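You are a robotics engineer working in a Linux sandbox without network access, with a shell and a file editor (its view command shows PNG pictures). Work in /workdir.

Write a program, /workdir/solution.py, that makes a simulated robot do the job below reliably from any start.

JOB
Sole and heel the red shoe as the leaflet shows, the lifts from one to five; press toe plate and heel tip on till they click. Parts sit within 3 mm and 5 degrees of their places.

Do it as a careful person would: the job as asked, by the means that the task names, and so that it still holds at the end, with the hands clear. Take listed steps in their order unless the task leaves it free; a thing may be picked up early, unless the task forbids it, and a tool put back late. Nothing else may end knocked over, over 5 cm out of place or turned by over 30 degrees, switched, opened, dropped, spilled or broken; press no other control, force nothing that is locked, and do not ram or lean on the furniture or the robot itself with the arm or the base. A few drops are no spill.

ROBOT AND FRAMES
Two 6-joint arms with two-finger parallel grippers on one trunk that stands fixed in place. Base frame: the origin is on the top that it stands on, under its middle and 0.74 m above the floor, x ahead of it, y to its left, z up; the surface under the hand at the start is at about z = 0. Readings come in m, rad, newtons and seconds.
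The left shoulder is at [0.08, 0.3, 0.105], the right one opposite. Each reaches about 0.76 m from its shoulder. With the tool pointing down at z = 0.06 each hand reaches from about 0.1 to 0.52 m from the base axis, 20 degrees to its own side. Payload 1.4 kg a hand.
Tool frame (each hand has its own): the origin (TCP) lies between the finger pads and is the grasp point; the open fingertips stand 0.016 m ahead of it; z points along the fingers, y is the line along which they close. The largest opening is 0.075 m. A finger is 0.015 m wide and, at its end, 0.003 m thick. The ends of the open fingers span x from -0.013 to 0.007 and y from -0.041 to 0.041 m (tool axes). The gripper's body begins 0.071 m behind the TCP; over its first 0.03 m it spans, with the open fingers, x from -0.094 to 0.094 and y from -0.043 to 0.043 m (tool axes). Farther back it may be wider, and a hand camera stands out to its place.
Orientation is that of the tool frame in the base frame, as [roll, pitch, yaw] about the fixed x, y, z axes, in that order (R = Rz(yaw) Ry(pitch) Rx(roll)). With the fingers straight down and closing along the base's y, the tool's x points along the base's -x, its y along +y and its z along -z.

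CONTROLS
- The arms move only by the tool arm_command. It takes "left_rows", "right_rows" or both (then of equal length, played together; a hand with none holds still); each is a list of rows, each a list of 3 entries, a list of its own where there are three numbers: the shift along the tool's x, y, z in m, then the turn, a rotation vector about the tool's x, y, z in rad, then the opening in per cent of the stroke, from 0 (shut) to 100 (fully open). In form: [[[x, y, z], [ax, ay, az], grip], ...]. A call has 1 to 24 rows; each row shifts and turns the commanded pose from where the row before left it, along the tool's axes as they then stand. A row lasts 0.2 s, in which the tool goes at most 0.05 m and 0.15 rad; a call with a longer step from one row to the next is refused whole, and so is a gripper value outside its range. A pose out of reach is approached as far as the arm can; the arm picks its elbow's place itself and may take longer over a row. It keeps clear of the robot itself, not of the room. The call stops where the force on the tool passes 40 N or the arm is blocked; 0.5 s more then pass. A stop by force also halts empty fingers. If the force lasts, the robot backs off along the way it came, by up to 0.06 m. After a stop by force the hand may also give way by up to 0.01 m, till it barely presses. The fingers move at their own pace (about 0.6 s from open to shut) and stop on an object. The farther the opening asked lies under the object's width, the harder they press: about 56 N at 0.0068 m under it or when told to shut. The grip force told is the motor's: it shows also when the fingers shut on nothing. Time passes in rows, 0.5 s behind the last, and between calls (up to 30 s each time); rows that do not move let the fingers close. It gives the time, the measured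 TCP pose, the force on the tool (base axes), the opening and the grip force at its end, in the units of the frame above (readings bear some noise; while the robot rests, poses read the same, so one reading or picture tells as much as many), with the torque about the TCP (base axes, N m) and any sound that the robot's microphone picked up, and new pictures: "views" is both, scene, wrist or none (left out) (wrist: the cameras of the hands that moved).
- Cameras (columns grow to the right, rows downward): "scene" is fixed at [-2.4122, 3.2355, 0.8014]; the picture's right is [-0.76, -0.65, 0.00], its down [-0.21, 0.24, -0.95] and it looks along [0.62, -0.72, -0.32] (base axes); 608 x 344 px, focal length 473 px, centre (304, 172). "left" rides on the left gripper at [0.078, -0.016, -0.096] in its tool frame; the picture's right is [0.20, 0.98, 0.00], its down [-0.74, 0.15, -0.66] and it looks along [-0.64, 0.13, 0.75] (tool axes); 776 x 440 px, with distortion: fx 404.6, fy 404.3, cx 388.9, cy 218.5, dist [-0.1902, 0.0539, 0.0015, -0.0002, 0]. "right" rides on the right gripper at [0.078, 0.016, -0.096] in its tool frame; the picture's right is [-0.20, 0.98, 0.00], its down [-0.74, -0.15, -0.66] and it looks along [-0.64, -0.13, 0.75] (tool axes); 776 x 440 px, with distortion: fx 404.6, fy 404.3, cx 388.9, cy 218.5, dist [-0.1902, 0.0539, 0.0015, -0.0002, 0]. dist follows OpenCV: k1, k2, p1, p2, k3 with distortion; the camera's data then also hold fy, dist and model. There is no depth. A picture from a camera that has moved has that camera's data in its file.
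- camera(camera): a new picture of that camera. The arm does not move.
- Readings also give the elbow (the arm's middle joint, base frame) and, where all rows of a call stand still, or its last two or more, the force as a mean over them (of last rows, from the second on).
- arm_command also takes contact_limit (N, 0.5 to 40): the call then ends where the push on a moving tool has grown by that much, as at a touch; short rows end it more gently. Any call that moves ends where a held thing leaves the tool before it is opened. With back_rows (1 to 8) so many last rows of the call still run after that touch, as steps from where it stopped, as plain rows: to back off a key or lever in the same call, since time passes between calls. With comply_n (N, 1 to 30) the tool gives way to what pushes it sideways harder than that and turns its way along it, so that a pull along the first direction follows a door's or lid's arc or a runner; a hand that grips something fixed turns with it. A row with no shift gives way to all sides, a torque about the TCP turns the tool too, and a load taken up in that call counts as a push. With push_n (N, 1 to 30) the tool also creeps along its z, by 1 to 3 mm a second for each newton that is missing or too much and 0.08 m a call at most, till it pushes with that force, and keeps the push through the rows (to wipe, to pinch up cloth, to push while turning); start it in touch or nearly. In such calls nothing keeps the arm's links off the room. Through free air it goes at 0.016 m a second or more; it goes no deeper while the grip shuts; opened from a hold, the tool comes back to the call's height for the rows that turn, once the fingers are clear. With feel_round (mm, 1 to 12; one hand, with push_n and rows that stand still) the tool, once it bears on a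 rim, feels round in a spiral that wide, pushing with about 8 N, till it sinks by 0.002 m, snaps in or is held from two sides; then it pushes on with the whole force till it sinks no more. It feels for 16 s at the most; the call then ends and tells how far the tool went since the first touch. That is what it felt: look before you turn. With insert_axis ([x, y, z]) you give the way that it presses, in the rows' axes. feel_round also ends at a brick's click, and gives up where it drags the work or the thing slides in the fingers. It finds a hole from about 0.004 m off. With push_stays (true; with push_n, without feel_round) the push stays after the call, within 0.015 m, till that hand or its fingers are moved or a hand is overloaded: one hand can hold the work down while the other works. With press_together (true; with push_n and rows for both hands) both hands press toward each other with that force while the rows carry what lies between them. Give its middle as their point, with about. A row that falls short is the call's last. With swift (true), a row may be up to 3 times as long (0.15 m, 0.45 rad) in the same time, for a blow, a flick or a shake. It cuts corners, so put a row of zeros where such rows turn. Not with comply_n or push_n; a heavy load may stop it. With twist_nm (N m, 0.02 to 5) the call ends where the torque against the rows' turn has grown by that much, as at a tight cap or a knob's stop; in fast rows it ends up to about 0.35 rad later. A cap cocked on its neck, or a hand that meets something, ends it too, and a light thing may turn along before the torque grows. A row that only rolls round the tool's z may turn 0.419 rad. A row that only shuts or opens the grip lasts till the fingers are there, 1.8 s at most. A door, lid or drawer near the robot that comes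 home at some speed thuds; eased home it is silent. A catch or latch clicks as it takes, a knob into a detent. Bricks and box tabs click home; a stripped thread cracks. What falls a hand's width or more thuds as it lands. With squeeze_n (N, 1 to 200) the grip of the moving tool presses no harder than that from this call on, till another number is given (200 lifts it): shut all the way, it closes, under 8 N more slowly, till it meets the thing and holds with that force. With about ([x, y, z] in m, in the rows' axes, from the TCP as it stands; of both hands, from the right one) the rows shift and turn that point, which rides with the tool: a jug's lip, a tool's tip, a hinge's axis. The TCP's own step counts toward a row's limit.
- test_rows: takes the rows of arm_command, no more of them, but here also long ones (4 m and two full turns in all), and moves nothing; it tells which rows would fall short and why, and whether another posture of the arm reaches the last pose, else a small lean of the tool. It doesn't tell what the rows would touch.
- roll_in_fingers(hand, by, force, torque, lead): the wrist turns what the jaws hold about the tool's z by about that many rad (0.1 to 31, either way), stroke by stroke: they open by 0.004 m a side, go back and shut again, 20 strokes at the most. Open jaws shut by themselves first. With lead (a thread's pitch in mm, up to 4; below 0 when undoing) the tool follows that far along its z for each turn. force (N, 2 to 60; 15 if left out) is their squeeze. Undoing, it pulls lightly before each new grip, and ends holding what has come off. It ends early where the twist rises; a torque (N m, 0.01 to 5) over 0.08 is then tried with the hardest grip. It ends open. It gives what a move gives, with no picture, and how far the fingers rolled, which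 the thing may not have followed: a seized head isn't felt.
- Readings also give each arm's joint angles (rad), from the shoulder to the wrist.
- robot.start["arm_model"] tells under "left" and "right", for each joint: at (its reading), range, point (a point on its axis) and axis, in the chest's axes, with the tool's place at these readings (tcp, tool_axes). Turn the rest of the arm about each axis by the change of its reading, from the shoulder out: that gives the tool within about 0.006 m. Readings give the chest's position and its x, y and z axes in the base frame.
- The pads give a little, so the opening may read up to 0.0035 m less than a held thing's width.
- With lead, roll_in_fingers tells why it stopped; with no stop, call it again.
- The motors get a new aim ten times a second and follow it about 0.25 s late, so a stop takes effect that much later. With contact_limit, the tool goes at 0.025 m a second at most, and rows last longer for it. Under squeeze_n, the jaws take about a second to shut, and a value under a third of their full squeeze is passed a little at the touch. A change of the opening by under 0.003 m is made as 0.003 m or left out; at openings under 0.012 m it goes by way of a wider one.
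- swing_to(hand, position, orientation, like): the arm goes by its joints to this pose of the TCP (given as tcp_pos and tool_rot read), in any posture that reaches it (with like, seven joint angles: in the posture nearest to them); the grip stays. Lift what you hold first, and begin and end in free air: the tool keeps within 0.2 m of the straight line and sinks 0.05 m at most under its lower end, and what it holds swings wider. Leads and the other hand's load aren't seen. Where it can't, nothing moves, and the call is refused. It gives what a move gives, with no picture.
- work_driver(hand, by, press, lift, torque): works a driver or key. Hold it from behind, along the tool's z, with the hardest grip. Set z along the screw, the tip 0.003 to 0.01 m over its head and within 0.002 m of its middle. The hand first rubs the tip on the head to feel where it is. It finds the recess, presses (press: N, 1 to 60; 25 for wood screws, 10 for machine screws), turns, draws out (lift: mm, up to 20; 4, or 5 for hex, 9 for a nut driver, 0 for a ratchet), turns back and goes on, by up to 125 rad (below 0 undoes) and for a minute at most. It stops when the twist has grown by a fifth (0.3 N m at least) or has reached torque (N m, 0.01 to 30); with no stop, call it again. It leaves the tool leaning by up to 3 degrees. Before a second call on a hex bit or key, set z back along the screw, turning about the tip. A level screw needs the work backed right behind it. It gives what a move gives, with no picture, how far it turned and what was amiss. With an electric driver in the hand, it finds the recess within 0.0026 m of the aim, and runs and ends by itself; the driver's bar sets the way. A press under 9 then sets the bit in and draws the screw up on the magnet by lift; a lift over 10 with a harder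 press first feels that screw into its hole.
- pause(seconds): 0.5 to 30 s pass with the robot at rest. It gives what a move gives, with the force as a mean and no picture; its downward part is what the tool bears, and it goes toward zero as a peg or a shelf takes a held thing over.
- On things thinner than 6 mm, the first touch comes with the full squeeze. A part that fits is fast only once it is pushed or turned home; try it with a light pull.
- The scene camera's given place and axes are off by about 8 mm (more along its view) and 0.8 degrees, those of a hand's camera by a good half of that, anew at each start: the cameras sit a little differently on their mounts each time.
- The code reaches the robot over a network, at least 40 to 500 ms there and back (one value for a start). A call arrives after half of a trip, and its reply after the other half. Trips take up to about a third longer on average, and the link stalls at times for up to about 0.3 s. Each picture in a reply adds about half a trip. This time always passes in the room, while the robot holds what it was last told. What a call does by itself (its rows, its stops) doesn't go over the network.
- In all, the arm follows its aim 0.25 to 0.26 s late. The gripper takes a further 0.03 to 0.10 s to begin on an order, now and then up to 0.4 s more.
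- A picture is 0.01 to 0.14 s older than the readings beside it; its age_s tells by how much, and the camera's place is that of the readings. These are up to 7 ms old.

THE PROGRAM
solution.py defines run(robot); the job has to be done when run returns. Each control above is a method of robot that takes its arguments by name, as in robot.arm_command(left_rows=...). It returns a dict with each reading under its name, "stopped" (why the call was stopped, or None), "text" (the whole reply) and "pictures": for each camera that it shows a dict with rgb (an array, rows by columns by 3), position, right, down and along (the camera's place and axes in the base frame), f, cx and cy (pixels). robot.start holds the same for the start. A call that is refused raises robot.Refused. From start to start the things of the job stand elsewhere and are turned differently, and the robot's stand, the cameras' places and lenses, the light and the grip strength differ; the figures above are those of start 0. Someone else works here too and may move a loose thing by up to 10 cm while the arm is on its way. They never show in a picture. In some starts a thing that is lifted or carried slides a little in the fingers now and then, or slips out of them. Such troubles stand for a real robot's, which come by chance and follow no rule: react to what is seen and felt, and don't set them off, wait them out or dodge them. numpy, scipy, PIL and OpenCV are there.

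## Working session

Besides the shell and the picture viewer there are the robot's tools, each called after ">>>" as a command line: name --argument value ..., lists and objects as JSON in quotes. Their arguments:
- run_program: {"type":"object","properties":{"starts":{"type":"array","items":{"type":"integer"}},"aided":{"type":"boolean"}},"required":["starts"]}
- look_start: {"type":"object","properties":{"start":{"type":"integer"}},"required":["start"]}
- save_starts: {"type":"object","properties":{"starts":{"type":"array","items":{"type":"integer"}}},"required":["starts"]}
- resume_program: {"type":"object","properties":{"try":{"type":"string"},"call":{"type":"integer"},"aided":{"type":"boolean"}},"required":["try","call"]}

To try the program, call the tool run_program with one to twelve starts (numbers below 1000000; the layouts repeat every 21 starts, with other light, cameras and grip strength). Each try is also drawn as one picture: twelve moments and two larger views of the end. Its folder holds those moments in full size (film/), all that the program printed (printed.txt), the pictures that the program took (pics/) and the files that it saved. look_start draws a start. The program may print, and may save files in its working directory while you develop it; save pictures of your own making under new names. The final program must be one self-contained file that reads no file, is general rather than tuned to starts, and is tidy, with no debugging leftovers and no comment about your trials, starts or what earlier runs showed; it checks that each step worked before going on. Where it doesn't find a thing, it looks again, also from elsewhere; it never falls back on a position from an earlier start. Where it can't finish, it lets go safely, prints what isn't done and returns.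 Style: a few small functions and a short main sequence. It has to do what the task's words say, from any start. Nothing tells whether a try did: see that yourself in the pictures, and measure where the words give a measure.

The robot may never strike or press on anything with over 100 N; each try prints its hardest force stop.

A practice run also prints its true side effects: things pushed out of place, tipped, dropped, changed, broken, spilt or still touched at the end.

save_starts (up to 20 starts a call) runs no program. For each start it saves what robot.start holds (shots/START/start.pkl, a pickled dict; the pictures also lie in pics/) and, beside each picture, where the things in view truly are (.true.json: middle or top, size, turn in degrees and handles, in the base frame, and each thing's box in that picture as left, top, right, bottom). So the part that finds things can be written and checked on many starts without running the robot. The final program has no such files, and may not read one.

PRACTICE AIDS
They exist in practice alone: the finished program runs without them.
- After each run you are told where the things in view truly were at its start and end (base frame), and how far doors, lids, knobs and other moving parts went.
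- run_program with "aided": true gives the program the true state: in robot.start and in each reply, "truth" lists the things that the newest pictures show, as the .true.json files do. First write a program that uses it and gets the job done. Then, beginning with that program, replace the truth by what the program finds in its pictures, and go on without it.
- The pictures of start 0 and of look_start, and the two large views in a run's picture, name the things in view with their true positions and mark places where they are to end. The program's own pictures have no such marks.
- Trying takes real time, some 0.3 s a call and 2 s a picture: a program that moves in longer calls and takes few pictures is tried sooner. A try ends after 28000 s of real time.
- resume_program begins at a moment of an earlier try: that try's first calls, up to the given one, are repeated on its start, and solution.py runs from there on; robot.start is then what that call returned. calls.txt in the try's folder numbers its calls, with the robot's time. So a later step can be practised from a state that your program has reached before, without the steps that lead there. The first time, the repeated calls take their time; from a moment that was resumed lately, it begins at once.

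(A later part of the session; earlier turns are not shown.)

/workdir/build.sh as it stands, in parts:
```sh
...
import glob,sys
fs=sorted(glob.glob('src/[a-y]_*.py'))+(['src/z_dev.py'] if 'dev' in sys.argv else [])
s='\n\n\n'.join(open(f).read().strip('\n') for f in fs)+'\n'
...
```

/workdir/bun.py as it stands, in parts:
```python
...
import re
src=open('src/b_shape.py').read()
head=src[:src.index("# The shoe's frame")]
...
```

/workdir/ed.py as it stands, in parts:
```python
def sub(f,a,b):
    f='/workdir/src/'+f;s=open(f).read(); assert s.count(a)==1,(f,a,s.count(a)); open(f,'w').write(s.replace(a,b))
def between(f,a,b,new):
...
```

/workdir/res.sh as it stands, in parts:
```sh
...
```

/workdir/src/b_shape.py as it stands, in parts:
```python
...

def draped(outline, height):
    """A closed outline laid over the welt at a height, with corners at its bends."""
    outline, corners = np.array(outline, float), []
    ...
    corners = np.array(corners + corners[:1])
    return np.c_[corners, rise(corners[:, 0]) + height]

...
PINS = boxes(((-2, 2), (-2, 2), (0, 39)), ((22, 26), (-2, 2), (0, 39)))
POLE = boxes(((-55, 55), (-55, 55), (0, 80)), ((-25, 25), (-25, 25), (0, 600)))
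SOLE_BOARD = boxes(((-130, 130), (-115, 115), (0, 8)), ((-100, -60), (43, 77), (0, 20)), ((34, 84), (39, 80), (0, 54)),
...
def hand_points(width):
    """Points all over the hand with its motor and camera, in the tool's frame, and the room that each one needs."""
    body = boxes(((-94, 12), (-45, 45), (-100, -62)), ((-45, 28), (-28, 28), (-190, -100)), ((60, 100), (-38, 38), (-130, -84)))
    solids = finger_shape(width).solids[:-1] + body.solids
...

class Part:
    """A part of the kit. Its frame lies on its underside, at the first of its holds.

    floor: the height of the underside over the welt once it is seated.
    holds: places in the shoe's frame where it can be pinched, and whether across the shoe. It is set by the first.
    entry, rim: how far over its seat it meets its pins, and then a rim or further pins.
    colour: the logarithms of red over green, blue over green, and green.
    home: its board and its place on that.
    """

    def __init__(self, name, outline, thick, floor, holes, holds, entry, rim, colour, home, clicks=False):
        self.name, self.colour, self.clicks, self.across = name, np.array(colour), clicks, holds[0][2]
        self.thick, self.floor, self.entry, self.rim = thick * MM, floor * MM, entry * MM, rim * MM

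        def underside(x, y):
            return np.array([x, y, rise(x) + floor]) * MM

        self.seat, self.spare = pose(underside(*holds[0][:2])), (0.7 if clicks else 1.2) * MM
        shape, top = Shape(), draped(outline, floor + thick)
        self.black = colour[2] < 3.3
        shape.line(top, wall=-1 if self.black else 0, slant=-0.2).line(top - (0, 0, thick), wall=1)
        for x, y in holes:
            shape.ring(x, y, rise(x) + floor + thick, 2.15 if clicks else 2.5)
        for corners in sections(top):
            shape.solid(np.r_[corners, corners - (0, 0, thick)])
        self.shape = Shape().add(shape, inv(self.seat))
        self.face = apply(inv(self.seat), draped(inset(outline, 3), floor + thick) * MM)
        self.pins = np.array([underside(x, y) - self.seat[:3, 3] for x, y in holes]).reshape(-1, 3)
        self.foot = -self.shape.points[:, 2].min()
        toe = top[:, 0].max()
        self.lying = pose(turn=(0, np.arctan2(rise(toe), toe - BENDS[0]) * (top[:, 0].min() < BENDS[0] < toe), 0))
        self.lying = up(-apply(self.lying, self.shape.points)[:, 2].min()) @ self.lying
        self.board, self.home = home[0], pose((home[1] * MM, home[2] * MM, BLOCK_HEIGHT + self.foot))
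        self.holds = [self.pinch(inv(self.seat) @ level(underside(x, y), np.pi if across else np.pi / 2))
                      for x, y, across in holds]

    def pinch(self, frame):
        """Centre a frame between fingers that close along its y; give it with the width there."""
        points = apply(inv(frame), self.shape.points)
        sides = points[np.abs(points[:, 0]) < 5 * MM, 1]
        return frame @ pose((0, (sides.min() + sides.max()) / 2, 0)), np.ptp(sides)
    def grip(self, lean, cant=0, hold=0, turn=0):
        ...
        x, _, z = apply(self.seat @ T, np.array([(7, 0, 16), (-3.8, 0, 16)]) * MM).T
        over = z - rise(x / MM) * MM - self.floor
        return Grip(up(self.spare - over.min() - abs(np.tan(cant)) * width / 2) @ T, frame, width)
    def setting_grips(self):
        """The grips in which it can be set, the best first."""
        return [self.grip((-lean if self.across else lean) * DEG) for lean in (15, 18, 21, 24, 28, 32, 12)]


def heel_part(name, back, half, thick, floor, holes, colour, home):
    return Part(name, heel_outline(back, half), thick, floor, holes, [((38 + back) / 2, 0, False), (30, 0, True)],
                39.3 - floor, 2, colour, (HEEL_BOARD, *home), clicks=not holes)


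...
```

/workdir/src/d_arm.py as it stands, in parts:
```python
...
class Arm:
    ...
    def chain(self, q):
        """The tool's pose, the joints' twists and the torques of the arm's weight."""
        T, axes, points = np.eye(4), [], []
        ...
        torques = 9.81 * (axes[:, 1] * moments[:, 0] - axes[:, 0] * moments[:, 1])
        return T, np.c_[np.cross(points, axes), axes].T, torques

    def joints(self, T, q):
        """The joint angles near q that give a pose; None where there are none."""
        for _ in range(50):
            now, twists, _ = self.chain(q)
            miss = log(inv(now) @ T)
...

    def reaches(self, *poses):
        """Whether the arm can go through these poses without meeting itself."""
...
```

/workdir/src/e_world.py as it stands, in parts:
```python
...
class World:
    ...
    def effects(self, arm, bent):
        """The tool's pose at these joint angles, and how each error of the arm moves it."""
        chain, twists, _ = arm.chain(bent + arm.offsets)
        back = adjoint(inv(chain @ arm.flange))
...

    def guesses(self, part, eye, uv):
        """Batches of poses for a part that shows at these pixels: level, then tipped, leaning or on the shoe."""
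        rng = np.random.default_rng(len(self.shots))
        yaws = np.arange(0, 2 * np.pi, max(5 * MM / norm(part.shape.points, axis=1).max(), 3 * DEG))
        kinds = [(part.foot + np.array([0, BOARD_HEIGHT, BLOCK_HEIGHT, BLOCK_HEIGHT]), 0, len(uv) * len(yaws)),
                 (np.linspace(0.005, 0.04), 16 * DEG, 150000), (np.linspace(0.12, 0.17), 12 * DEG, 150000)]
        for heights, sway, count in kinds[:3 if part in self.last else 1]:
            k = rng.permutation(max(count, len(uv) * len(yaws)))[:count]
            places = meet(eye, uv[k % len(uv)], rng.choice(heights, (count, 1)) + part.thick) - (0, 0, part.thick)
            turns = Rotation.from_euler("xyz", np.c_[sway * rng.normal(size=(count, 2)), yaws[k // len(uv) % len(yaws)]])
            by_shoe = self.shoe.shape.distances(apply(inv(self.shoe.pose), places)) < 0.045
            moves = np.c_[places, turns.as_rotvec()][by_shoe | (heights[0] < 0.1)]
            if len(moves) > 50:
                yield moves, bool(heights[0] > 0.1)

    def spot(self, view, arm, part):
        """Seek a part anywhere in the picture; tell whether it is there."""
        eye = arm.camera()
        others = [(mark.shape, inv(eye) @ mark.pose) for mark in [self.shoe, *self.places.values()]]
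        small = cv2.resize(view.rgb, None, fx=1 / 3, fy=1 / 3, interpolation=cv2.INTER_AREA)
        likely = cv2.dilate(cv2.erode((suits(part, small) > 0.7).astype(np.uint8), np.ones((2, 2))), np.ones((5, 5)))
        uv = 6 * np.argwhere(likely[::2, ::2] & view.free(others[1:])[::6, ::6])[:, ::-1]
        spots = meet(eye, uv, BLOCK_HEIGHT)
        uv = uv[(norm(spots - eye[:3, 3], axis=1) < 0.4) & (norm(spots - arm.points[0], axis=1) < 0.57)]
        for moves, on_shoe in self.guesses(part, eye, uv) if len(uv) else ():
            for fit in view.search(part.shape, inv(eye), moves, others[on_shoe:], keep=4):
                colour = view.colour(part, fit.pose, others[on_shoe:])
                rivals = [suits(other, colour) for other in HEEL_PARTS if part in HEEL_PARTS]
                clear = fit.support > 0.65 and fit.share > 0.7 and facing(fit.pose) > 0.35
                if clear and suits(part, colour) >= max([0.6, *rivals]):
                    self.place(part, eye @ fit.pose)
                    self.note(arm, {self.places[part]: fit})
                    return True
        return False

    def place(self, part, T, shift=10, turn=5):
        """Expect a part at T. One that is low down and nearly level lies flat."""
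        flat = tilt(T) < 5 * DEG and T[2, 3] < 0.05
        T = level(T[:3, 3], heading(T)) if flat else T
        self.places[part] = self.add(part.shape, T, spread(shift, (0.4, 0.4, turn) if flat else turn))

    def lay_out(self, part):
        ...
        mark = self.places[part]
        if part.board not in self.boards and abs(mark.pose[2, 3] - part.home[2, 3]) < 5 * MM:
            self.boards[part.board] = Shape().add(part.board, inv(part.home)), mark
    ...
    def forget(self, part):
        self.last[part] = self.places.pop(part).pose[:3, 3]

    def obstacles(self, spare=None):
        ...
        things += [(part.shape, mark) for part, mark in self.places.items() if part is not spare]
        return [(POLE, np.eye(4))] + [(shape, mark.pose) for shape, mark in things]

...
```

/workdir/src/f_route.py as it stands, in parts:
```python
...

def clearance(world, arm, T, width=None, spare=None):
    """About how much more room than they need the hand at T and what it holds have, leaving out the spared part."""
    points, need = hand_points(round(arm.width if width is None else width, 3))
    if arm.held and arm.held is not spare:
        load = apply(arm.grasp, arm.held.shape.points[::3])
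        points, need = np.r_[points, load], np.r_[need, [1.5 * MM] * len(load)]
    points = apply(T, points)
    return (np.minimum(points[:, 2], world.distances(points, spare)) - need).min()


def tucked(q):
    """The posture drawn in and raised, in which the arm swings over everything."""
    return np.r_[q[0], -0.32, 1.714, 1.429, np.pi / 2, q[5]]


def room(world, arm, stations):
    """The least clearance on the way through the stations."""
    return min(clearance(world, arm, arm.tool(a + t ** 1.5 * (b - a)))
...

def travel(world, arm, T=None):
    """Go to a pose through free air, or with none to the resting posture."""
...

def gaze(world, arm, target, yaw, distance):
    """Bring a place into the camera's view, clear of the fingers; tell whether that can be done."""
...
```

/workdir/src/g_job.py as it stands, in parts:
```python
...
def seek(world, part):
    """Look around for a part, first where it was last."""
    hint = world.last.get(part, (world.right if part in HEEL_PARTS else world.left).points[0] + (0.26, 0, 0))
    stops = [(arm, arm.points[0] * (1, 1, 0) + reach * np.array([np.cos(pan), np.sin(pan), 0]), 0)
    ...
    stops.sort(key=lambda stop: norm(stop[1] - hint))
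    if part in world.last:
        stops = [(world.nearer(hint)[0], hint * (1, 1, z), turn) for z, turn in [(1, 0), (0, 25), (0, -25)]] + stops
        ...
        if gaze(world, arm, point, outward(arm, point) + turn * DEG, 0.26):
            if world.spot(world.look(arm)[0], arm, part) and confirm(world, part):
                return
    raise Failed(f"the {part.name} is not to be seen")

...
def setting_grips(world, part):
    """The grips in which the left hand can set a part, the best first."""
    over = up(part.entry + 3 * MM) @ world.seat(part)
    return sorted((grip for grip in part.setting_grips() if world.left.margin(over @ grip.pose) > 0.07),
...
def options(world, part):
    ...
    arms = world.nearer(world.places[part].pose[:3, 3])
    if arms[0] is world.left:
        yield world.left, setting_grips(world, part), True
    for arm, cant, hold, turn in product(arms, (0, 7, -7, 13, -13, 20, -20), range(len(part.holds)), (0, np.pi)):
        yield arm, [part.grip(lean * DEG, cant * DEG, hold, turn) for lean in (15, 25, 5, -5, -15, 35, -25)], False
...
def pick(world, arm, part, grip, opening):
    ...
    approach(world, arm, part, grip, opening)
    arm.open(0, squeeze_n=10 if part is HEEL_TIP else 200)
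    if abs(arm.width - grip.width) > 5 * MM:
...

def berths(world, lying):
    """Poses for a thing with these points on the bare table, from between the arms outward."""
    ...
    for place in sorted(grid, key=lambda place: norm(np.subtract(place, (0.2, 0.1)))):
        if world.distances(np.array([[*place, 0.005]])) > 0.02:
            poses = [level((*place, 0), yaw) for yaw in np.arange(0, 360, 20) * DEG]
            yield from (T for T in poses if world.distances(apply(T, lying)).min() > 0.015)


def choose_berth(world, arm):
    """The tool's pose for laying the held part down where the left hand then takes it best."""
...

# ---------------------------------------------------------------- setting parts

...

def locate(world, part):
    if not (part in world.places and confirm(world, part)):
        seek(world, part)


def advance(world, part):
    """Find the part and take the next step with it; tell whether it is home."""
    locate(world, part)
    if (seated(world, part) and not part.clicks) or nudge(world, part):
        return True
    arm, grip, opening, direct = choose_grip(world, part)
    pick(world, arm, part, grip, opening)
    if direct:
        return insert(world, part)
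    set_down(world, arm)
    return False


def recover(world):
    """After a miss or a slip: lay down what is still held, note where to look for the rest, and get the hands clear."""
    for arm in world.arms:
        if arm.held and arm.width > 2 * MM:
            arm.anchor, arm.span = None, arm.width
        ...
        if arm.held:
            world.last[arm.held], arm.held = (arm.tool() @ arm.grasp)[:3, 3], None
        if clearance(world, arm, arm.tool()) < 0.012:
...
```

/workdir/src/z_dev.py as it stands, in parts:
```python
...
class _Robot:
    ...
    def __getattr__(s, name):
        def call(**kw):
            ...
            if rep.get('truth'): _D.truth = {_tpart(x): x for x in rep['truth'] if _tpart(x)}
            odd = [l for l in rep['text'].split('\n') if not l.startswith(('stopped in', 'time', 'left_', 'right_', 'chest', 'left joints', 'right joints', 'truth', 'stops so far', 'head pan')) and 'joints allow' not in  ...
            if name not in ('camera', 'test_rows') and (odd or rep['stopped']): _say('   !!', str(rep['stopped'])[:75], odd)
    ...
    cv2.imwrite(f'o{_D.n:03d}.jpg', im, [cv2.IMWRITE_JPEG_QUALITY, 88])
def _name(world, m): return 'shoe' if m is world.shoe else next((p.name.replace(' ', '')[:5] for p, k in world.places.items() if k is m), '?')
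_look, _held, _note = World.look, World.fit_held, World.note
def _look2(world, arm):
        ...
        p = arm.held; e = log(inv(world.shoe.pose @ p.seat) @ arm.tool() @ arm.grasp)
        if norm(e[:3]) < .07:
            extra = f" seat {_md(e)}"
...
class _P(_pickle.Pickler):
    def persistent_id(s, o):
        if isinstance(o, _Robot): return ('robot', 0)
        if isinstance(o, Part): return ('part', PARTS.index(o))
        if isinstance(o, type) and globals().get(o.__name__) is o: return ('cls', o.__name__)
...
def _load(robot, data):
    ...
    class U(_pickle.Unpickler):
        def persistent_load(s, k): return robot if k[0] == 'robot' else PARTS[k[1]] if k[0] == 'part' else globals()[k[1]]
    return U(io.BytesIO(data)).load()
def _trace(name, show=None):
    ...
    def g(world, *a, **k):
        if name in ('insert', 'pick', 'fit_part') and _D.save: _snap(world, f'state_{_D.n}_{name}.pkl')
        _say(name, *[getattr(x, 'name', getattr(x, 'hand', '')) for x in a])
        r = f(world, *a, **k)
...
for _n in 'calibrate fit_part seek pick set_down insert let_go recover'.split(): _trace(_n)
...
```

```bash
cd /workdir && rm -rf old_src4 && cp -r src old_src4 && cat > tmp/e1.py <<'E'
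import sys; sys.path.insert(0,'/workdir')
from ed import *
# ---- twin parts
sub('b_shape.py','''def draped(outline, height):
    """A closed outline laid over the welt at a height, with corners at its bends."""''','''def draped(outline, height, side=1):
    """A closed outline laid over the welt at a height, with corners at its bends; upside down for side -1."""''')
sub('b_shape.py','return np.c_[corners, rise(corners[:, 0]) + height]','return np.c_[corners, side * rise(corners[:, 0]) + height]')
sub('b_shape.py','''POLE = boxes(((-55, 55), (-55, 55), (0, 80)), ((-25, 25), (-25, 25), (0, 600)))''',
'''TRUNK = boxes(((-55, 55), (-55, 55), (0, 80)), ((-25, 25), (-25, 25), (0, 600)),
              ((15, 110), (255, 345), (0, 135)), ((15, 110), (-345, -255), (0, 135)))''')
sub('e_world.py','[(POLE, np.eye(4))]','[(TRUNK, np.eye(4))]')
sub('b_shape.py','''    body = boxes(((-94, 12), (-45, 45), (-100, -62)), ((-45, 28), (-28, 28), (-190, -100)), ((60, 100), (-38, 38), (-130, -84)))''',
'''    body = boxes(((-94, 12), (-45, 45), (-100, -62)), ((-75, 28), (-28, 28), (-190, -100)),
                 ((60, 100), (-38, 38), (-130, -84)))''')
between('b_shape.py','class Part:','    def pinch(','''class Part:
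    """A part of the kit. Its frame lies on its underside, at the first of its holds.

    floor: the height of the underside over the welt once it is seated.
    holds: places in the shoe's frame where it can be pinched, and whether across the shoe. It is set by the first.
    entry, rim: how far over its seat it meets its pins, and then a rim or further pins.
    colour: the logarithms of red over green, blue over green, and green.
    home: its board and its place on that.
    other: the same part lying the other way up. The side of the one on its face is -1.
    """

    def __init__(self, name, outline, thick, floor, holes, holds, entry, rim, colour, home, clicks=False, other=None):
        self.name, self.colour, self.clicks, self.across = name, np.array(colour), clicks, holds[0][2]
        self.thick, self.floor, self.entry, self.rim = thick * MM, floor * MM, entry * MM, rim * MM
        self.side, self.black = -1 if other else 1, colour[2] < 3.3

        def underside(x, y):
            return np.array([x, y, self.side * rise(x) + floor]) * MM

        self.seat, self.spare = pose(underside(*holds[0][:2])), (0.8 if clicks else 1.2) * MM
        shape, top = Shape(), draped(outline, floor + thick, self.side)
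        shape.line(top, wall=-1 if self.black else 0, slant=-0.2).line(top - (0, 0, thick), wall=1)
        for x, y in holes:
            shape.ring(x, y, underside(x, y)[2] / MM + thick, 2.15 if clicks else 2.5)
        for corners in sections(top):
            shape.solid(np.r_[corners, corners - (0, 0, thick)])
        self.shape = Shape().add(shape, inv(self.seat))
        self.face = apply(inv(self.seat), draped(inset(outline, 3), floor + thick, self.side) * MM)
        self.pins = np.array([underside(x, y) - self.seat[:3, 3] for x, y in holes]).reshape(-1, 3)
        self.foot = -self.shape.points[:, 2].min()
        heel, toe = top[:, 0].min(), top[:, 0].max()
        self.lying = pose(turn=(0, np.arctan((rise(toe) - rise(heel)) / (heel - BENDS[1] if other else toe - BENDS[0])), 0))
        self.lying = up(-apply(self.lying, self.shape.points)[:, 2].min()) @ self.lying
        self.board, self.home = home[0], pose((home[1] * MM, home[2] * MM, BLOCK_HEIGHT + self.foot))
        self.holds = [self.pinch(inv(self.seat) @ level(underside(x, y), np.pi if across else np.pi / 2))
                      for x, y, across in holds]
        self.other = other or Part(name, np.array(outline)[::-1] * (1, -1), thick, -floor - thick, [(x, -y) for x, y in holes],
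                                   [(x, -y, across) for x, y, across in holds], entry, rim, colour, home, clicks, self)

    def overturned(self):
        """Where the frame of its other side lies."""
        return inv(self.seat) @ pose(turn=(np.pi, 0, 0)) @ self.other.seat

''')
sub('b_shape.py','over = z - rise(x / MM) * MM - self.floor','over = z - self.side * rise(x / MM) * MM - self.floor')
sub('b_shape.py','''for lean in (15, 18, 21, 24, 28, 32, 12)]
''','''for lean in (15, 18, 21, 24, 28, 32, 12)]

    def turning_grips(self):
        """The grips in which the hand can swing it past upright, first those in which it then hangs far down."""
        grips = [self.grip(lean * DEG, 0, hold, turn) for lean in (-34, -28) for hold in range(len(self.holds)) for turn in (0, np.pi)]
        return sorted(grips, key=lambda grip: -apply(inv(grip.pose), self.shape.points)[:, 0].max().round(2))
''')
# ---- links
sub('d_arm.py','''"""The tool's pose, the joints' twists and the torques of the arm's weight."""''','''"""The tool's pose, the joints' twists, the torques of the arm's weight and the joints' places."""''')
sub('d_arm.py','return T, np.c_[np.cross(points, axes), axes].T, torques','return T, np.c_[np.cross(points, axes), axes].T, torques, points')
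sub('d_arm.py','now, twists, _ = self.chain(q)','now, twists, *_ = self.chain(q)')
sub('e_world.py','chain, twists, _ = arm.chain(bent + arm.offsets)','chain, twists, *_ = arm.chain(bent + arm.offsets)')
sub('d_arm.py','''    def reaches(self''','''    def forearm(self, T):
        """Points along the forearm and the wrist with the tool at T."""
        q = self.solve(T, self.at)
        if q is None:
            return np.zeros((0, 3))
        reading, _, _, points = self.chain(q)
        return apply(T @ inv(reading), np.r_[np.linspace(points[2], points[3], 7), np.linspace(points[3], points[4], 3)])

    def reaches(self''')
between('f_route.py','def clearance','def room','''def clearance(world, arm, T, width=None, spare=None):
    """About how much more room than they need the arm at T and what it holds have, leaving out the spared part."""
    points, need = hand_points(round(arm.width if width is None else width, 3))
    if arm.held and arm.held is not spare:
        load = apply(arm.grasp, arm.held.shape.points[::3])
        points, need = np.r_[points, load], np.r_[need, [1.5 * MM] * len(load)]
    forearm = arm.forearm(T)
    points, need = np.r_[apply(T, points), forearm], np.r_[need, [0.046] * len(forearm)]
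    return (np.minimum(points[:, 2], world.distances(points, spare)) - need).min()


def tucked(q):
    """The posture drawn in and raised, in which the arm swings over everything."""
    return np.r_[np.clip(q[0], -1, 1), -0.32, 1.714, 1.429, np.pi / 2, q[5]]


''')
between('f_route.py','def travel','def gaze','''def route(world, arm, q, least):
    """Stations to q. The arm draws in by the least share or more, till it crosses high enough and clear of things."""
    if not least and norm(log(inv(arm.tool()) @ arm.tool(q)) / spread(120, 50)) < 1 and room(world, arm, [arm.q, q]) > 0.012:
        return [q]
    out, back = way_out(world, arm, arm.q), way_out(world, arm, q)
    for share in np.linspace(least, 1, 6):
        ends = [way[-2] + share * (way[-1] - way[-2]) for way in (out, back)]
        x, _, z = np.transpose([arm.tool(between)[:3, 3] for between in np.linspace(*ends, 7)])
        if x.max() < 0.38 and z.min() > 0.075 and room(world, arm, [ends[0], np.mean(ends, 0), ends[1]]) > 0.02:
            break
    return out[1:-1] + ends + back[-2::-1]


def travel(world, arm, T=None):
    """Go to a pose through free air, or with none to the resting posture."""
    q = tucked(arm.at) if T is None else arm.nearest(T, 0.04)
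    if not any(arm.swing(*route(world, arm, q, least)) for least in (0, 1)):
        raise Missed(f"The {arm.hand} arm did not get through.")


''')
E
python tmp/e1.py && cat > t_twin.py <<'E'
from new import *
for p in PARTS:
    o=p.other
    P=apply(p.overturned(),o.shape.points)
    d=np.abs(p.shape.distances(P)).max()
    print(p.name,'twin dev mm',round(d*1000,2),'lying',md(log(p.lying)),md(log(o.lying)),[round(w*1000,1) for _,w in o.holds],[(round(apply(inv(g.pose),o.shape.points)[:,0].max()*1000),round(g.width*1000)) for g in o.turning_grips()])
st=Run('022_start1').log[0][2]
w=World(Fake(st));a=w.left
print(a.tool(tucked(a.at))[:3,3], clearance(w,a,a.tool(tucked(a.at))))
for pan in (-1,-.5,0,.5,1): 
    q=tucked(np.r_[pan,a.at[1:]]);print(pan,a.tool(q)[:3,3],clearance(w,a,a.tool(q)), np.abs(a.solve(a.tool(q),a.at)-q).max())
t=time.time()
for i in range(50): clearance(w,a,a.tool(q))
print((time.time()-t)/50,len(hand_points(0.075)[0]))
E
OMP_NUM_THREADS=1 python t_twin.py
```

```text
shank twin dev mm 0.0 lying [ 0.    0.    0.75  0.   22.79  0.  ] [  0.     0.     6.63   0.   -19.1    0.  ] [np.float64(16.0), np.float64(16.0), np.float64(16.0)] [(73, 16), (75, 16), (62, 16), (54, 16), (37, 16), (38, 16), (43, 16), (40, 16), (19, 16), (22, 16), (13, 16), (14, 16)]
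cork filler twin dev mm 0.0 lying [ 0.  0. -0.  0.  0.  0.] [0. 0. 0. 0. 0. 0.] [np.float64(50.2), np.float64(52.8)] [(30, 53), (32, 53), (22, 50), (20, 50), (23, 50), (21, 50), (9, 53), (9, 53)]
sole twin dev mm 0.0 lying [ 0.    0.    4.13  0.   11.62  0.  ] [  0.     0.    12.12   0.   -13.93   0.  ] [np.float64(53.5), np.float64(52.4)] [(137, 52), (125, 52), (118, 53), (108, 53), (71, 53), (74, 53), (46, 52), (48, 52)]
toe plate twin dev mm 0.01 lying [0. 0. 0. 0. 0. 0.] [0. 0. 0. 0. 0. 0.] [np.float64(23.8)] [(22, 24), (21, 24), (24, 24), (22, 24)]
lift 1 twin dev mm 0.0 lying [0. 0. 0. 0. 0. 0.] [0. 0. 0. 0. 0. 0.] [np.float64(60.7), np.float64(49.8)] [(46, 50), (44, 50), (21, 61), (21, 61), (22, 61), (22, 61), (7, 50), (7, 50)]
lift 2 twin dev mm 0.0 lying [0. 0. 0. 0. 0. 0.] [0. 0. 0. 0. 0. 0.] [np.float64(59.4), np.float64(47.4)] [(45, 47), (43, 47), (20, 59), (20, 59), (21, 59), (21, 59), (7, 47), (7, 47)]
lift 3 twin dev mm 0.0 lying [ 0.  0. -0.  0.  0.  0.] [0. 0. 0. 0. 0. 0.] [np.float64(58.2), np.float64(45.0)] [(42, 45), (44, 45), (19, 58), (19, 58), (20, 58), (20, 58), (7, 45), (7, 45)]
lift 4 twin dev mm 0.0 lying [ 0.  0. -0.  0.  0.  0.] [0. 0. 0. 0. 0. 0.] [np.float64(57.1), np.float64(43.2)] [(41, 43), (43, 43), (18, 57), (18, 57), (19, 57), (19, 57), (7, 43), (7, 43)]
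lift 5 twin dev mm 0.0 lying [0. 0. 0. 0. 0. 0.] [0. 0. 0. 0. 0. 0.] [np.float64(55.8), np.float64(40.7)] [(40, 41), (42, 41), (17, 56), (17, 56), (18, 56), (18, 56), (7, 41), (7, 41)]
heel tip twin dev mm 0.0 lying [0. 0. 0. 0. 0. 0.] [0. 0. 0. 0. 0. 0.] [np.float64(54.8), np.float64(38.2)] [(39, 38), (42, 38), (16, 55), (16, 55), (17, 55), (17, 55), (7, 38), (7, 38)]
[0.26  0.299 0.215] 0.12116237325332102
-1 [0.168 0.468 0.215] 0.08956692803508653 0.0001287506580645026
-0.5 [0.236 0.396 0.215] 0.09123720673320208 0.00012880107503998595
0 [0.26  0.3   0.215] 0.12094786575037986 0.00012685687125890688
0.5 [0.235 0.204 0.215] 0.09145710808669598 0.00012880159014638792
1 [0.168 0.131 0.215] 0.07995058816778605 0.00012876611669598859
0.0026793670654296875 1064
```

```bash
cd /workdir && cat > tmp/e2.py <<'E'
import sys; sys.path.insert(0,'/workdir')
from ed import *
between('e_world.py','    def guesses(','    def place(','''    def guesses(self, part, eye, uv):
        """Batches of poses for a part that shows at these pixels: lying, then tipped, leaning or on the shoe."""
        rng = np.random.default_rng(len(self.shots))
        yaws = np.arange(0, 2 * np.pi, max(5 * MM / norm(part.shape.points, axis=1).max(), 3 * DEG))
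        kinds = [(up(part.foot), [0, BOARD_HEIGHT, BLOCK_HEIGHT, BLOCK_HEIGHT], 0, len(uv) * len(yaws))]
        if part.name in self.last:
            kinds += [(part.lying, [0, 0, BOARD_HEIGHT], DEG, 2 * len(uv) * len(yaws))] * bool(part.lying[0, 2])
            kinds += [(part.lying, np.linspace(0.003, 0.035), 16 * DEG, 150000), (up(0), np.linspace(0.12, 0.17), 12 * DEG, 150000)]
        for rest, heights, sway, count in kinds:
            k = rng.permutation(max(count, len(uv) * len(yaws)))[:count]
            places = meet(eye, uv[k % len(uv)], rng.choice(heights, (count, 1)) + rest[2, 3] + part.thick) - (0, 0, part.thick)
            angles = np.c_[sway * rng.normal(size=(count, 2)), yaws[k // len(uv) % len(yaws)]] + (0, log(rest)[4], 0)
            by_shoe = self.shoe.shape.distances(apply(inv(self.shoe.pose), places)) < 0.045
            moves = np.c_[places, Rotation.from_euler("xyz", angles).as_rotvec()][by_shoe | (heights[0] < 0.1)]
            if len(moves) > 50:
                yield moves, bool(heights[0] > 0.1)

    def sightings(self, view, eye, part):
        """All fits of a part in the picture that are clear and have its colour."""
        others = [(mark.shape, inv(eye) @ mark.pose) for mark in [self.shoe, *self.places.values()]]
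        small = cv2.resize(view.rgb, None, fx=1 / 3, fy=1 / 3, interpolation=cv2.INTER_AREA)
        likely = cv2.dilate(cv2.erode((suits(part, small) > 0.7).astype(np.uint8), np.ones((2, 2))), np.ones((5, 5)))
        uv = 6 * np.argwhere(likely[::2, ::2] & view.free(others[1:])[::6, ::6])[:, ::-1]
        spots = meet(eye, uv, BLOCK_HEIGHT)
        uv = uv[(norm(spots - eye[:3, 3], axis=1) < 0.4) & (np.hypot(spots[:, 0] - 0.06, np.abs(spots[:, 1]) - 0.3) < 0.57)]
        for moves, on_shoe in self.guesses(part, eye, uv) if len(uv) else ():
            for fit in view.search(part.shape, inv(eye), moves, others[on_shoe:], keep=4):
                colour = view.colour(part, fit.pose, others[on_shoe:])
                rivals = [suits(other, colour) for other in HEEL_PARTS if other.board is part.board]
                clear = fit.support > 0.65 and fit.share > 0.7 and facing(fit.pose) > 0.35
                if clear and suits(part, colour) >= max([0.6, *rivals]):
                    yield fit

    def spot(self, view, arm, part):
        """Seek a part anywhere in the picture, either way up if it has been lost. Gives the side that is seen, or None."""
        sides = (part, part.other) if part.name in self.last else (part,)
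        found = [(side, fit) for side in sides for fit in self.sightings(view, arm.camera(), side)]
        if not found:
            return None
        side, fit = max(found, key=lambda both: both[1].support + view.markings(both[0], both[1].pose))
        self.place(side, arm.camera() @ fit.pose)
        self.note(arm, {self.places[side]: fit})
        return side

''')
sub('e_world.py','if part.board not in self.boards and abs(','if part.side > 0 and part.board not in self.boards and abs(')
sub('e_world.py','self.last[part] = self.places.pop(part).pose[:3, 3]','self.last[part.name] = self.places.pop(part).pose[:3, 3]')
open('/workdir/src/c_vision.py','a').write('''
    def markings(self, part, T):
        return 0
''')
sub('g_job.py','''    """Look around for a part, first where it was last."""
    hint = world.last.get(part, ''','''    """Look around for a part, first where it was last. Gives the side of it that is seen."""
    hint = world.last.get(part.name, ''')
sub('g_job.py','if part in world.last:','if part.name in world.last:')
sub('g_job.py','''            if world.spot(world.look(arm)[0], arm, part) and confirm(world, part):
                return
''','''            if (side := world.spot(world.look(arm)[0], arm, part)) and confirm(world, side):
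                return side
''')
sub('g_job.py','''    """The grips in which the left hand can set a part, the best first."""
''','''    """The grips in which the left hand can set a part, or turn it over if it lies on its face; the best first."""
    if part.side < 0:
        return part.turning_grips()
''')
sub('g_job.py','''    if arms[0] is world.left:
        yield world.left, setting_grips(world, part), True
''','''    if part.side < 0:
        yield from ((arm, [grip], True) for grip, arm in product(part.turning_grips(), arms))
    elif arms[0] is world.left:
        yield world.left, setting_grips(world, part), True
''')
between('g_job.py','def choose_berth','# ---------------------------------------------------------------- setting parts','''def landing(arm, turn):
    """The side on which the held part is to lie, and the tool's pose for that over a berth.

    The tool leans no farther than it can so near the table. A part that is to turn over is let go just past upright.
    """
    part, grasp = (arm.held.other, arm.grasp @ arm.held.overturned()) if turn else (arm.held, arm.grasp)
    tool = part.lying @ inv(grasp)
    excess = max(0., np.pi - tilt(tool) - (74 if turn else 33) * DEG)
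    tool = pose(turn=excess * unit(np.cross([0, 0, 1], tool[:3, 2]))) @ tool
    hand, need = hand_points(round(arm.width, 3))
    hanging = apply(tool @ grasp, part.shape.points)
    k = hanging[:, 2].argmin()
    height = min(hanging[k, 2], (apply(tool, hand)[:, 2] - need).min())
    return part, pose((*(apply(part.lying, part.shape.points[k]) - hanging[k])[:2], -height)) @ tool


def choose_berth(world, arm, turn):
    """The tool's pose for laying the held part down where the left hand then takes it best."""
    (part, tool), best, chosen = landing(arm, turn), 0, None
    grips, ample = setting_grips(world, part)[:2], 0.03 if turn else 0.015
    for k, T in enumerate(berths(world, apply(part.lying, part.shape.points[::4]), ample)):
        score = ease(world, arm, arm.held, T @ tool, 0.075 if turn else arm.width + 8 * MM, 8 * MM)
        if score > best:
            taking = max(ease(world, world.left, part, T @ part.lying @ grip.pose, grip.width + 12 * MM, 8 * MM)
                         for grip in grips)
            score = min(score, max(taking, 0.01))
        if score > best and arm.reaches(up(0.04) @ T @ tool, T @ tool):
            best, chosen = score, T @ tool
        if best > 1 - (k + 1) / 400 and best > 0.01:
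            break
    if chosen is None:
        raise Failed(f"there is no room to lay the {part.name} down")
    return chosen


def set_down(world, arm):
    """Lay the held part on the table."""
    part, T = arm.held, choose_berth(world, arm, False)
    travel(world, arm, up(0.04) @ T)
    world.look(arm)
    arm.go(up(0.008) @ T, gain=1)
    arm.shift((0, 0, -0.018), pace=0.002, contact_limit=5)
    world.place(part, let_go(world, arm))
    world.look(arm)


def turn_over(world, arm):
    """Swing the held part past upright just over the table, and let it tip on to its other side."""
    part, T = arm.held, choose_berth(world, arm, True)
    travel(world, arm, up(0.04) @ T)
    arm.go(up(0.004) @ T, gain=1, contact_limit=8)
    world.last[part.name], arm.held = T[:3, 3] * (1, 1, 0), None
    arm.open(0.075)
    arm.go(pose(-0.05 * T[:3, 2]) @ up(0.01) @ T, contact_limit=12)


''')
sub('g_job.py','''def berths(world, lying):''','''def berths(world, lying, ample):''')
sub('g_job.py','''world.distances(np.array([[*place, 0.005]])) > 0.02:''','''world.distances(np.array([[*place, 0.005]])) > ample + 0.005:''')
sub('g_job.py','''world.distances(apply(T, lying)).min() > 0.015)''','''world.distances(apply(T, lying)).min() > ample)''')
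between('g_job.py','def locate','def recover','''def locate(world, part):
    """The side of a part that lies up, once it has been seen where it is."""
    for side in part, part.other:
        if side in world.places and confirm(world, side):
            return side
    return seek(world, part)


def advance(world, part):
    """Find the part and take the next step with it; tell whether it is home."""
    side = locate(world, part)
    if side is part and ((seated(world, part) and not part.clicks) or nudge(world, part)):
        return True
    arm, grip, opening, direct = choose_grip(world, side)
    pick(world, arm, side, grip, opening)
    if direct and side is part:
        return insert(world, part)
    (turn_over if direct else set_down)(world, arm)
    return False


''')
sub('g_job.py','world.last[arm.held], arm.held','world.last[arm.held.name], arm.held')
sub('g_job.py','squeeze_n=10 if part is HEEL_TIP else 200','squeeze_n=10 if part.black else 200')
# dev
sub('z_dev.py',"return ('part', PARTS.index(o))","return ('part', (PARTS + [p.other for p in PARTS]).index(o))")
sub('z_dev.py',"PARTS[k[1]] if k[0] == 'part'","(PARTS + [p.other for p in PARTS])[k[1]] if k[0] == 'part'")
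sub('z_dev.py',"'calibrate fit_part seek pick set_down insert let_go recover'","'calibrate fit_part seek pick set_down turn_over insert let_go recover'")
sub('z_dev.py',"next((p.name.replace(' ', '')[:5] for","next((p.name.replace(' ', '')[:5] + '~' * (p.side < 0) for")
sub('z_dev.py',"getattr(x, 'name', getattr(x, 'hand', '')) for x in a","getattr(x, 'name', getattr(x, 'hand', '')) + '~' * (getattr(x, 'side', 1) < 0) for x in a")
sub('z_dev.py',"and 'joints allow' not in l]","and 'joints allow' not in l and 'hardest press' not in l]")
sub('z_dev.py',"if norm(e[:3]) < .07:","if norm(e[:3]) < .07 and p.side > 0:")
E
python tmp/e2.py && cat > t_flip.py <<'E'
from new import *
exec(open('src/z_dev.py').read())
_D.save=False
import sys
class R:
    def test_rows(s,**k): return {'text':''}
for f in sys.argv[1:]:
    w=_load(R(),open(f,'rb').read());_D.world=w
    print(f,w.shoe.pose[:3,3],[ (m.pose[:2,3]) for s,m in w.boards.values()])
    for p in (LIFTS[0],TOE_PLATE,CORK,SHANK,SOLE):
        for arm in w.arms:
            g=p.other.turning_grips()[0]
            arm.held,arm.grasp,arm.width=p.other,inv(g.pose),g.width
            t=time.time()
            try:
                T=choose_berth(w,arm,True);q=arm.nearest(T)
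                low=apply(T@arm.grasp,p.other.shape.points)[:,2].min()
                print(p.name,arm.hand,T[:3,3],'z',T[:3,2],'q',q,'low',round(low,3),'maxx',apply(T,hand_points(.075)[0])[:,0].max().round(2),round(time.time()-t,1),'s', 'back',round(arm.margin(pose(-0.05 * T[:3, 2]) @ up(0.01) @ T),2))
            except Failed as e: print(p.name,arm.hand,e,round(time.time()-t,1))
            arm.held=None
E
OMP_NUM_THREADS=1 python t_flip.py runs/022_start{1,26,31,7}/state_1??_fit_part.pkl 2>&1 | head -90
```

```text
Still running in the background as job /tmp/bash_jobs.1000/5c7603bc0dce (pid 8040).
```

```bash
cd /workdir && kill -- -$(cat /tmp/bash_jobs.1000/5c7603bc0dce/pid); cat /tmp/bash_jobs.1000/5c7603bc0dce/stdout; ls runs/022_start{1,26,31,7}/state_1??_fit_part.pkl; OMP_NUM_THREADS=1 timeout 200 python -u t_flip.py runs/022_start31/state_111_fit_part.pkl
```

```text
runs/022_start1/state_155_fit_part.pkl
runs/022_start1/state_189_fit_part.pkl
runs/022_start26/state_169_fit_part.pkl
runs/022_start31/state_111_fit_part.pkl
runs/022_start31/state_186_fit_part.pkl
runs/022_start7/state_117_fit_part.pkl
runs/022_start7/state_155_fit_part.pkl
runs/022_start31/state_111_fit_part.pkl [0.29 0.21 0.12] [array([ 0.24, -0.2 ]), array([0.22, 0.43])]
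lift 1 left [0.19 0.1  0.08] z [ 0.9  -0.33 -0.28] q [ 1.59 -0.61  2.85  0.1   2.67  0.74] low 0.024 maxx 0.22 14.2 s back 0.29
lift 1 right [0.16 0.11 0.08] z [ 0.17  0.95 -0.28] q [ 1.29  0.01  2.61 -0.78  1.48 -0.06] low 0.024 maxx 0.21 1.2 s back 0.33
toe plate left [0.18 0.1  0.08] z [ 0.83 -0.48 -0.28] q [ 1.53 -0.82  2.96 -0.05  2.47  0.46] low 0.049 maxx 0.22 22.3 s back 0.29
toe plate right [0.18 0.16 0.08] z [ 0.62  0.74 -0.28] q [ 1.5   0.27  2.27 -0.63  2.18  0.16] low 0.049 maxx 0.22 5.0 s back 0.68
cork filler left [0.18 0.1  0.08] z [ 0.9  -0.33 -0.28] q [ 1.64 -0.61  2.83  0.21  2.7   0.82] low 0.04 maxx 0.21 14.8 s back 0.3
cork filler right [0.18 0.1  0.08] z [ 0.48  0.83 -0.28] q [ 1.41  0.02  2.59 -0.75  1.94  0.07] low 0.04 maxx 0.22 17.3 s back 0.36
shank left [0.18 0.07 0.08] z [-0.17 -0.95 -0.28] q [ 0.5  -0.49  2.8   0.04  0.38 -0.67] low 0.0 maxx 0.25 14.2 s back 0.21
shank right [0.17 0.14 0.08] z [ 0.48  0.83 -0.28] q [ 1.45  0.15  2.42 -0.72  1.97  0.09] low 0.0 maxx 0.22 3.0 s back 0.51
sole left [0.24 0.02 0.17] z [ 0.9  -0.33 -0.28] q [ 1.34 -0.34  2.41  0.02  2.46  0.44] low 0.0 maxx 0.27 3.9 s back 0.49
sole right [0.13 0.12 0.17] z [-0.48  0.83 -0.28] q [ 1.12 -0.02  2.16 -0.13  0.66 -0.41] low 0.0 maxx 0.25 0.5 s back 0.51
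```

```bash
cd /workdir && cat > t_prof.py <<'E'
from new import *
exec(open('src/z_dev.py').read())
_D.save=False
import sys,cProfile,pstats
class R:
    def test_rows(s,**k): return {'text':''}
w=_load(R(),open('runs/022_start31/state_111_fit_part.pkl','rb').read());_D.world=w
p=TOE_PLATE;arm=w.left;g=p.other.turning_grips()[0]
arm.held,arm.grasp,arm.width=p.other,inv(g.pose),g.width
cProfile.run('choose_berth(w,arm,True)','tmp/prof');pstats.Stats('tmp/prof').sort_stats('cumtime').print_stats(16)
print([(len(s.solids),sum(len(p) for _,p,_ in s.solids)) for s,T in w.obstacles()])
E
OMP_NUM_THREADS=1 timeout 200 python -u t_prof.py | cut -c1-150
```

```text
Fri Jan  1 02:56:21 2027    tmp/prof

         27826420 function calls (27826136 primitive calls) in 32.875 seconds

   Ordered by: cumulative time
   List reduced from 236 to 16 due to restriction <16>

   ncalls  tottime  percall  cumtime  percall filename:lineno(function)
        1    0.000    0.000   32.875   32.875 {built-in method builtins.exec}
        1    0.000    0.000   32.875   32.875 <string>:1(<module>)
        1    0.000    0.000   32.875   32.875 <string>:86(g)
        1    0.016    0.016   32.874   32.874 /workdir/src/g_job.py:214(choose_berth)
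     2179    0.037    0.000   30.552    0.014 /workdir/src/g_job.py:89(ease)
     5539    0.071    0.000   24.795    0.004 /workdir/src/d_arm.py:80(solve)
     5539    1.087    0.000   23.352    0.004 /workdir/src/d_arm.py:46(joints)
     4118    0.021    0.000   20.318    0.005 /workdir/src/d_arm.py:93(margin)
    72046    4.331    0.000   17.907    0.000 /workdir/src/d_arm.py:31(chain)
     1419    0.029    0.000   10.127    0.007 /workdir/src/f_route.py:3(clearance)
     4807    0.114    0.000    7.147    0.001 /workdir/src/e_world.py:224(distances)
    67002    1.748    0.000    5.778    0.000 /workdir/src/b_shape.py:43(distances)
     1419    0.021    0.000    5.009    0.004 /workdir/src/d_arm.py:98(forearm)
   440620    0.898    0.000    4.664    0.000 /workdir/src/a_geom.py:32(pose)
  336/324    0.001    0.000    4.441    0.014 {built-in method builtins.max}
      444    0.003    0.000    4.440    0.010 /workdir/src/g_job.py:221(<genexpr>)


[(4, 24), (8, 120), (2, 12), (7, 42), (7, 42), (1, 20), (1, 20), (1, 20), (1, 20), (1, 20), (1, 20), (1, 17), (3, 51), (1, 12)]
```

```bash
cd /workdir && cat > tmp/e3.py <<'E'
import sys; sys.path.insert(0,'/workdir')
from ed import *
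sub('d_arm.py','for _ in range(50):','for _ in range(22):')
sub('g_job.py','if best > 1 - (k + 1) / 400 and best > 0.01:','if best > max(1 - (k + 1) / 400, 0.01 * (k < 1000)):')
E
python tmp/e3.py; ls runs/022_start30/state_3?_* runs/022_start25/state_3?_*; cat > ex8.py <<'E'

def options(world, part):
    arms = world.nearer(world.places[part].pose[:3, 3])
    yield from ((arm, [grip], True) for grip, arm in product(part.turning_grips(), arms))
    for arm, cant, hold, turn in product(arms, (0, 7, -7, 13, -13, 20, -20), range(len(part.holds)), (0, np.pi)):
        yield arm, [part.grip(lean * DEG, cant * DEG, hold, turn) for lean in (15, 25, 5, -5, -15, 35, -25)], False
def setting_grips(world, part): return part.turning_grips()
def _true_side(part):
    x = _D.truth.get(part if part.side > 0 else part.other)
    return None if x is None else -1 if (x.get('tilt') or 0) > 90 else 1
View.markings = lambda s, part, T: float(_true_side(part) == part.side)
def _go(world):
    _D.loud=False;_D.world=world;rec=[]
    for part in _ORDER:
        flips=0
        for k in range(6):
            try:
                side=locate(world,part)
                mark=world.places[side];arm=world.nearer(mark.pose[:3,3])[0]
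                print(part.name,'side',side.side,'truth',{k:v for k,v in _D.truth.get(part,{}).items() if k in('centre','tilt','yaw')},'at',_md(log(mark.pose)))
                for turn,dist in (0,.17),(45,.17),(-45,.21):
                    if gaze(world,arm,mark.pose[:3,3],outward(arm,mark.pose[:3,3])+turn*DEG,dist):
                        v,fits=world.look(arm)
                        if mark in fits: rec.append((_D.n,PARTS.index(part),side.side,_true_side(part),fits[mark].pose,arm.width,arm.mount))
                _pickle.dump(rec,open('sides.pkl','wb'))
                if flips==2: break
                arm, grip, opening, direct = choose_grip(world, side)
                pick(world, arm, side, grip, opening)
                (turn_over if direct else set_down)(world, arm);flips+=direct
                if direct: print('  flipped by',arm.hand,'expected',world.last[part.name])
            except Missed as e:
                print(e);recover(world)
            except Failed as e:
                print('FAILED',e);break
_ORDER=[LIFTS[0],HEEL_TIP,TOE_PLATE,CORK,SHANK,LIFTS[4],LIFTS[1],SOLE,LIFTS[2],LIFTS[3]]
E
./res.sh runs/022_start30/state_3?_fit_part.pkl ex8.py; python - <<'E'
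import pickle
l=pickle.load(open('/workdir/runs/022_start26/log.pkl','rb'))
seen=set()
for n,k,r in l:
    for x in r.get('truth') or []:
        if (x.get('tilt') or 0)>60 and x['name'] not in seen: seen.add(x['name']);print(x)
E
```

```text
runs/022_start25/state_30_fit_part.pkl
runs/022_start25/state_36_pick.pkl
runs/022_start30/state_34_fit_part.pkl
1670 lines
```

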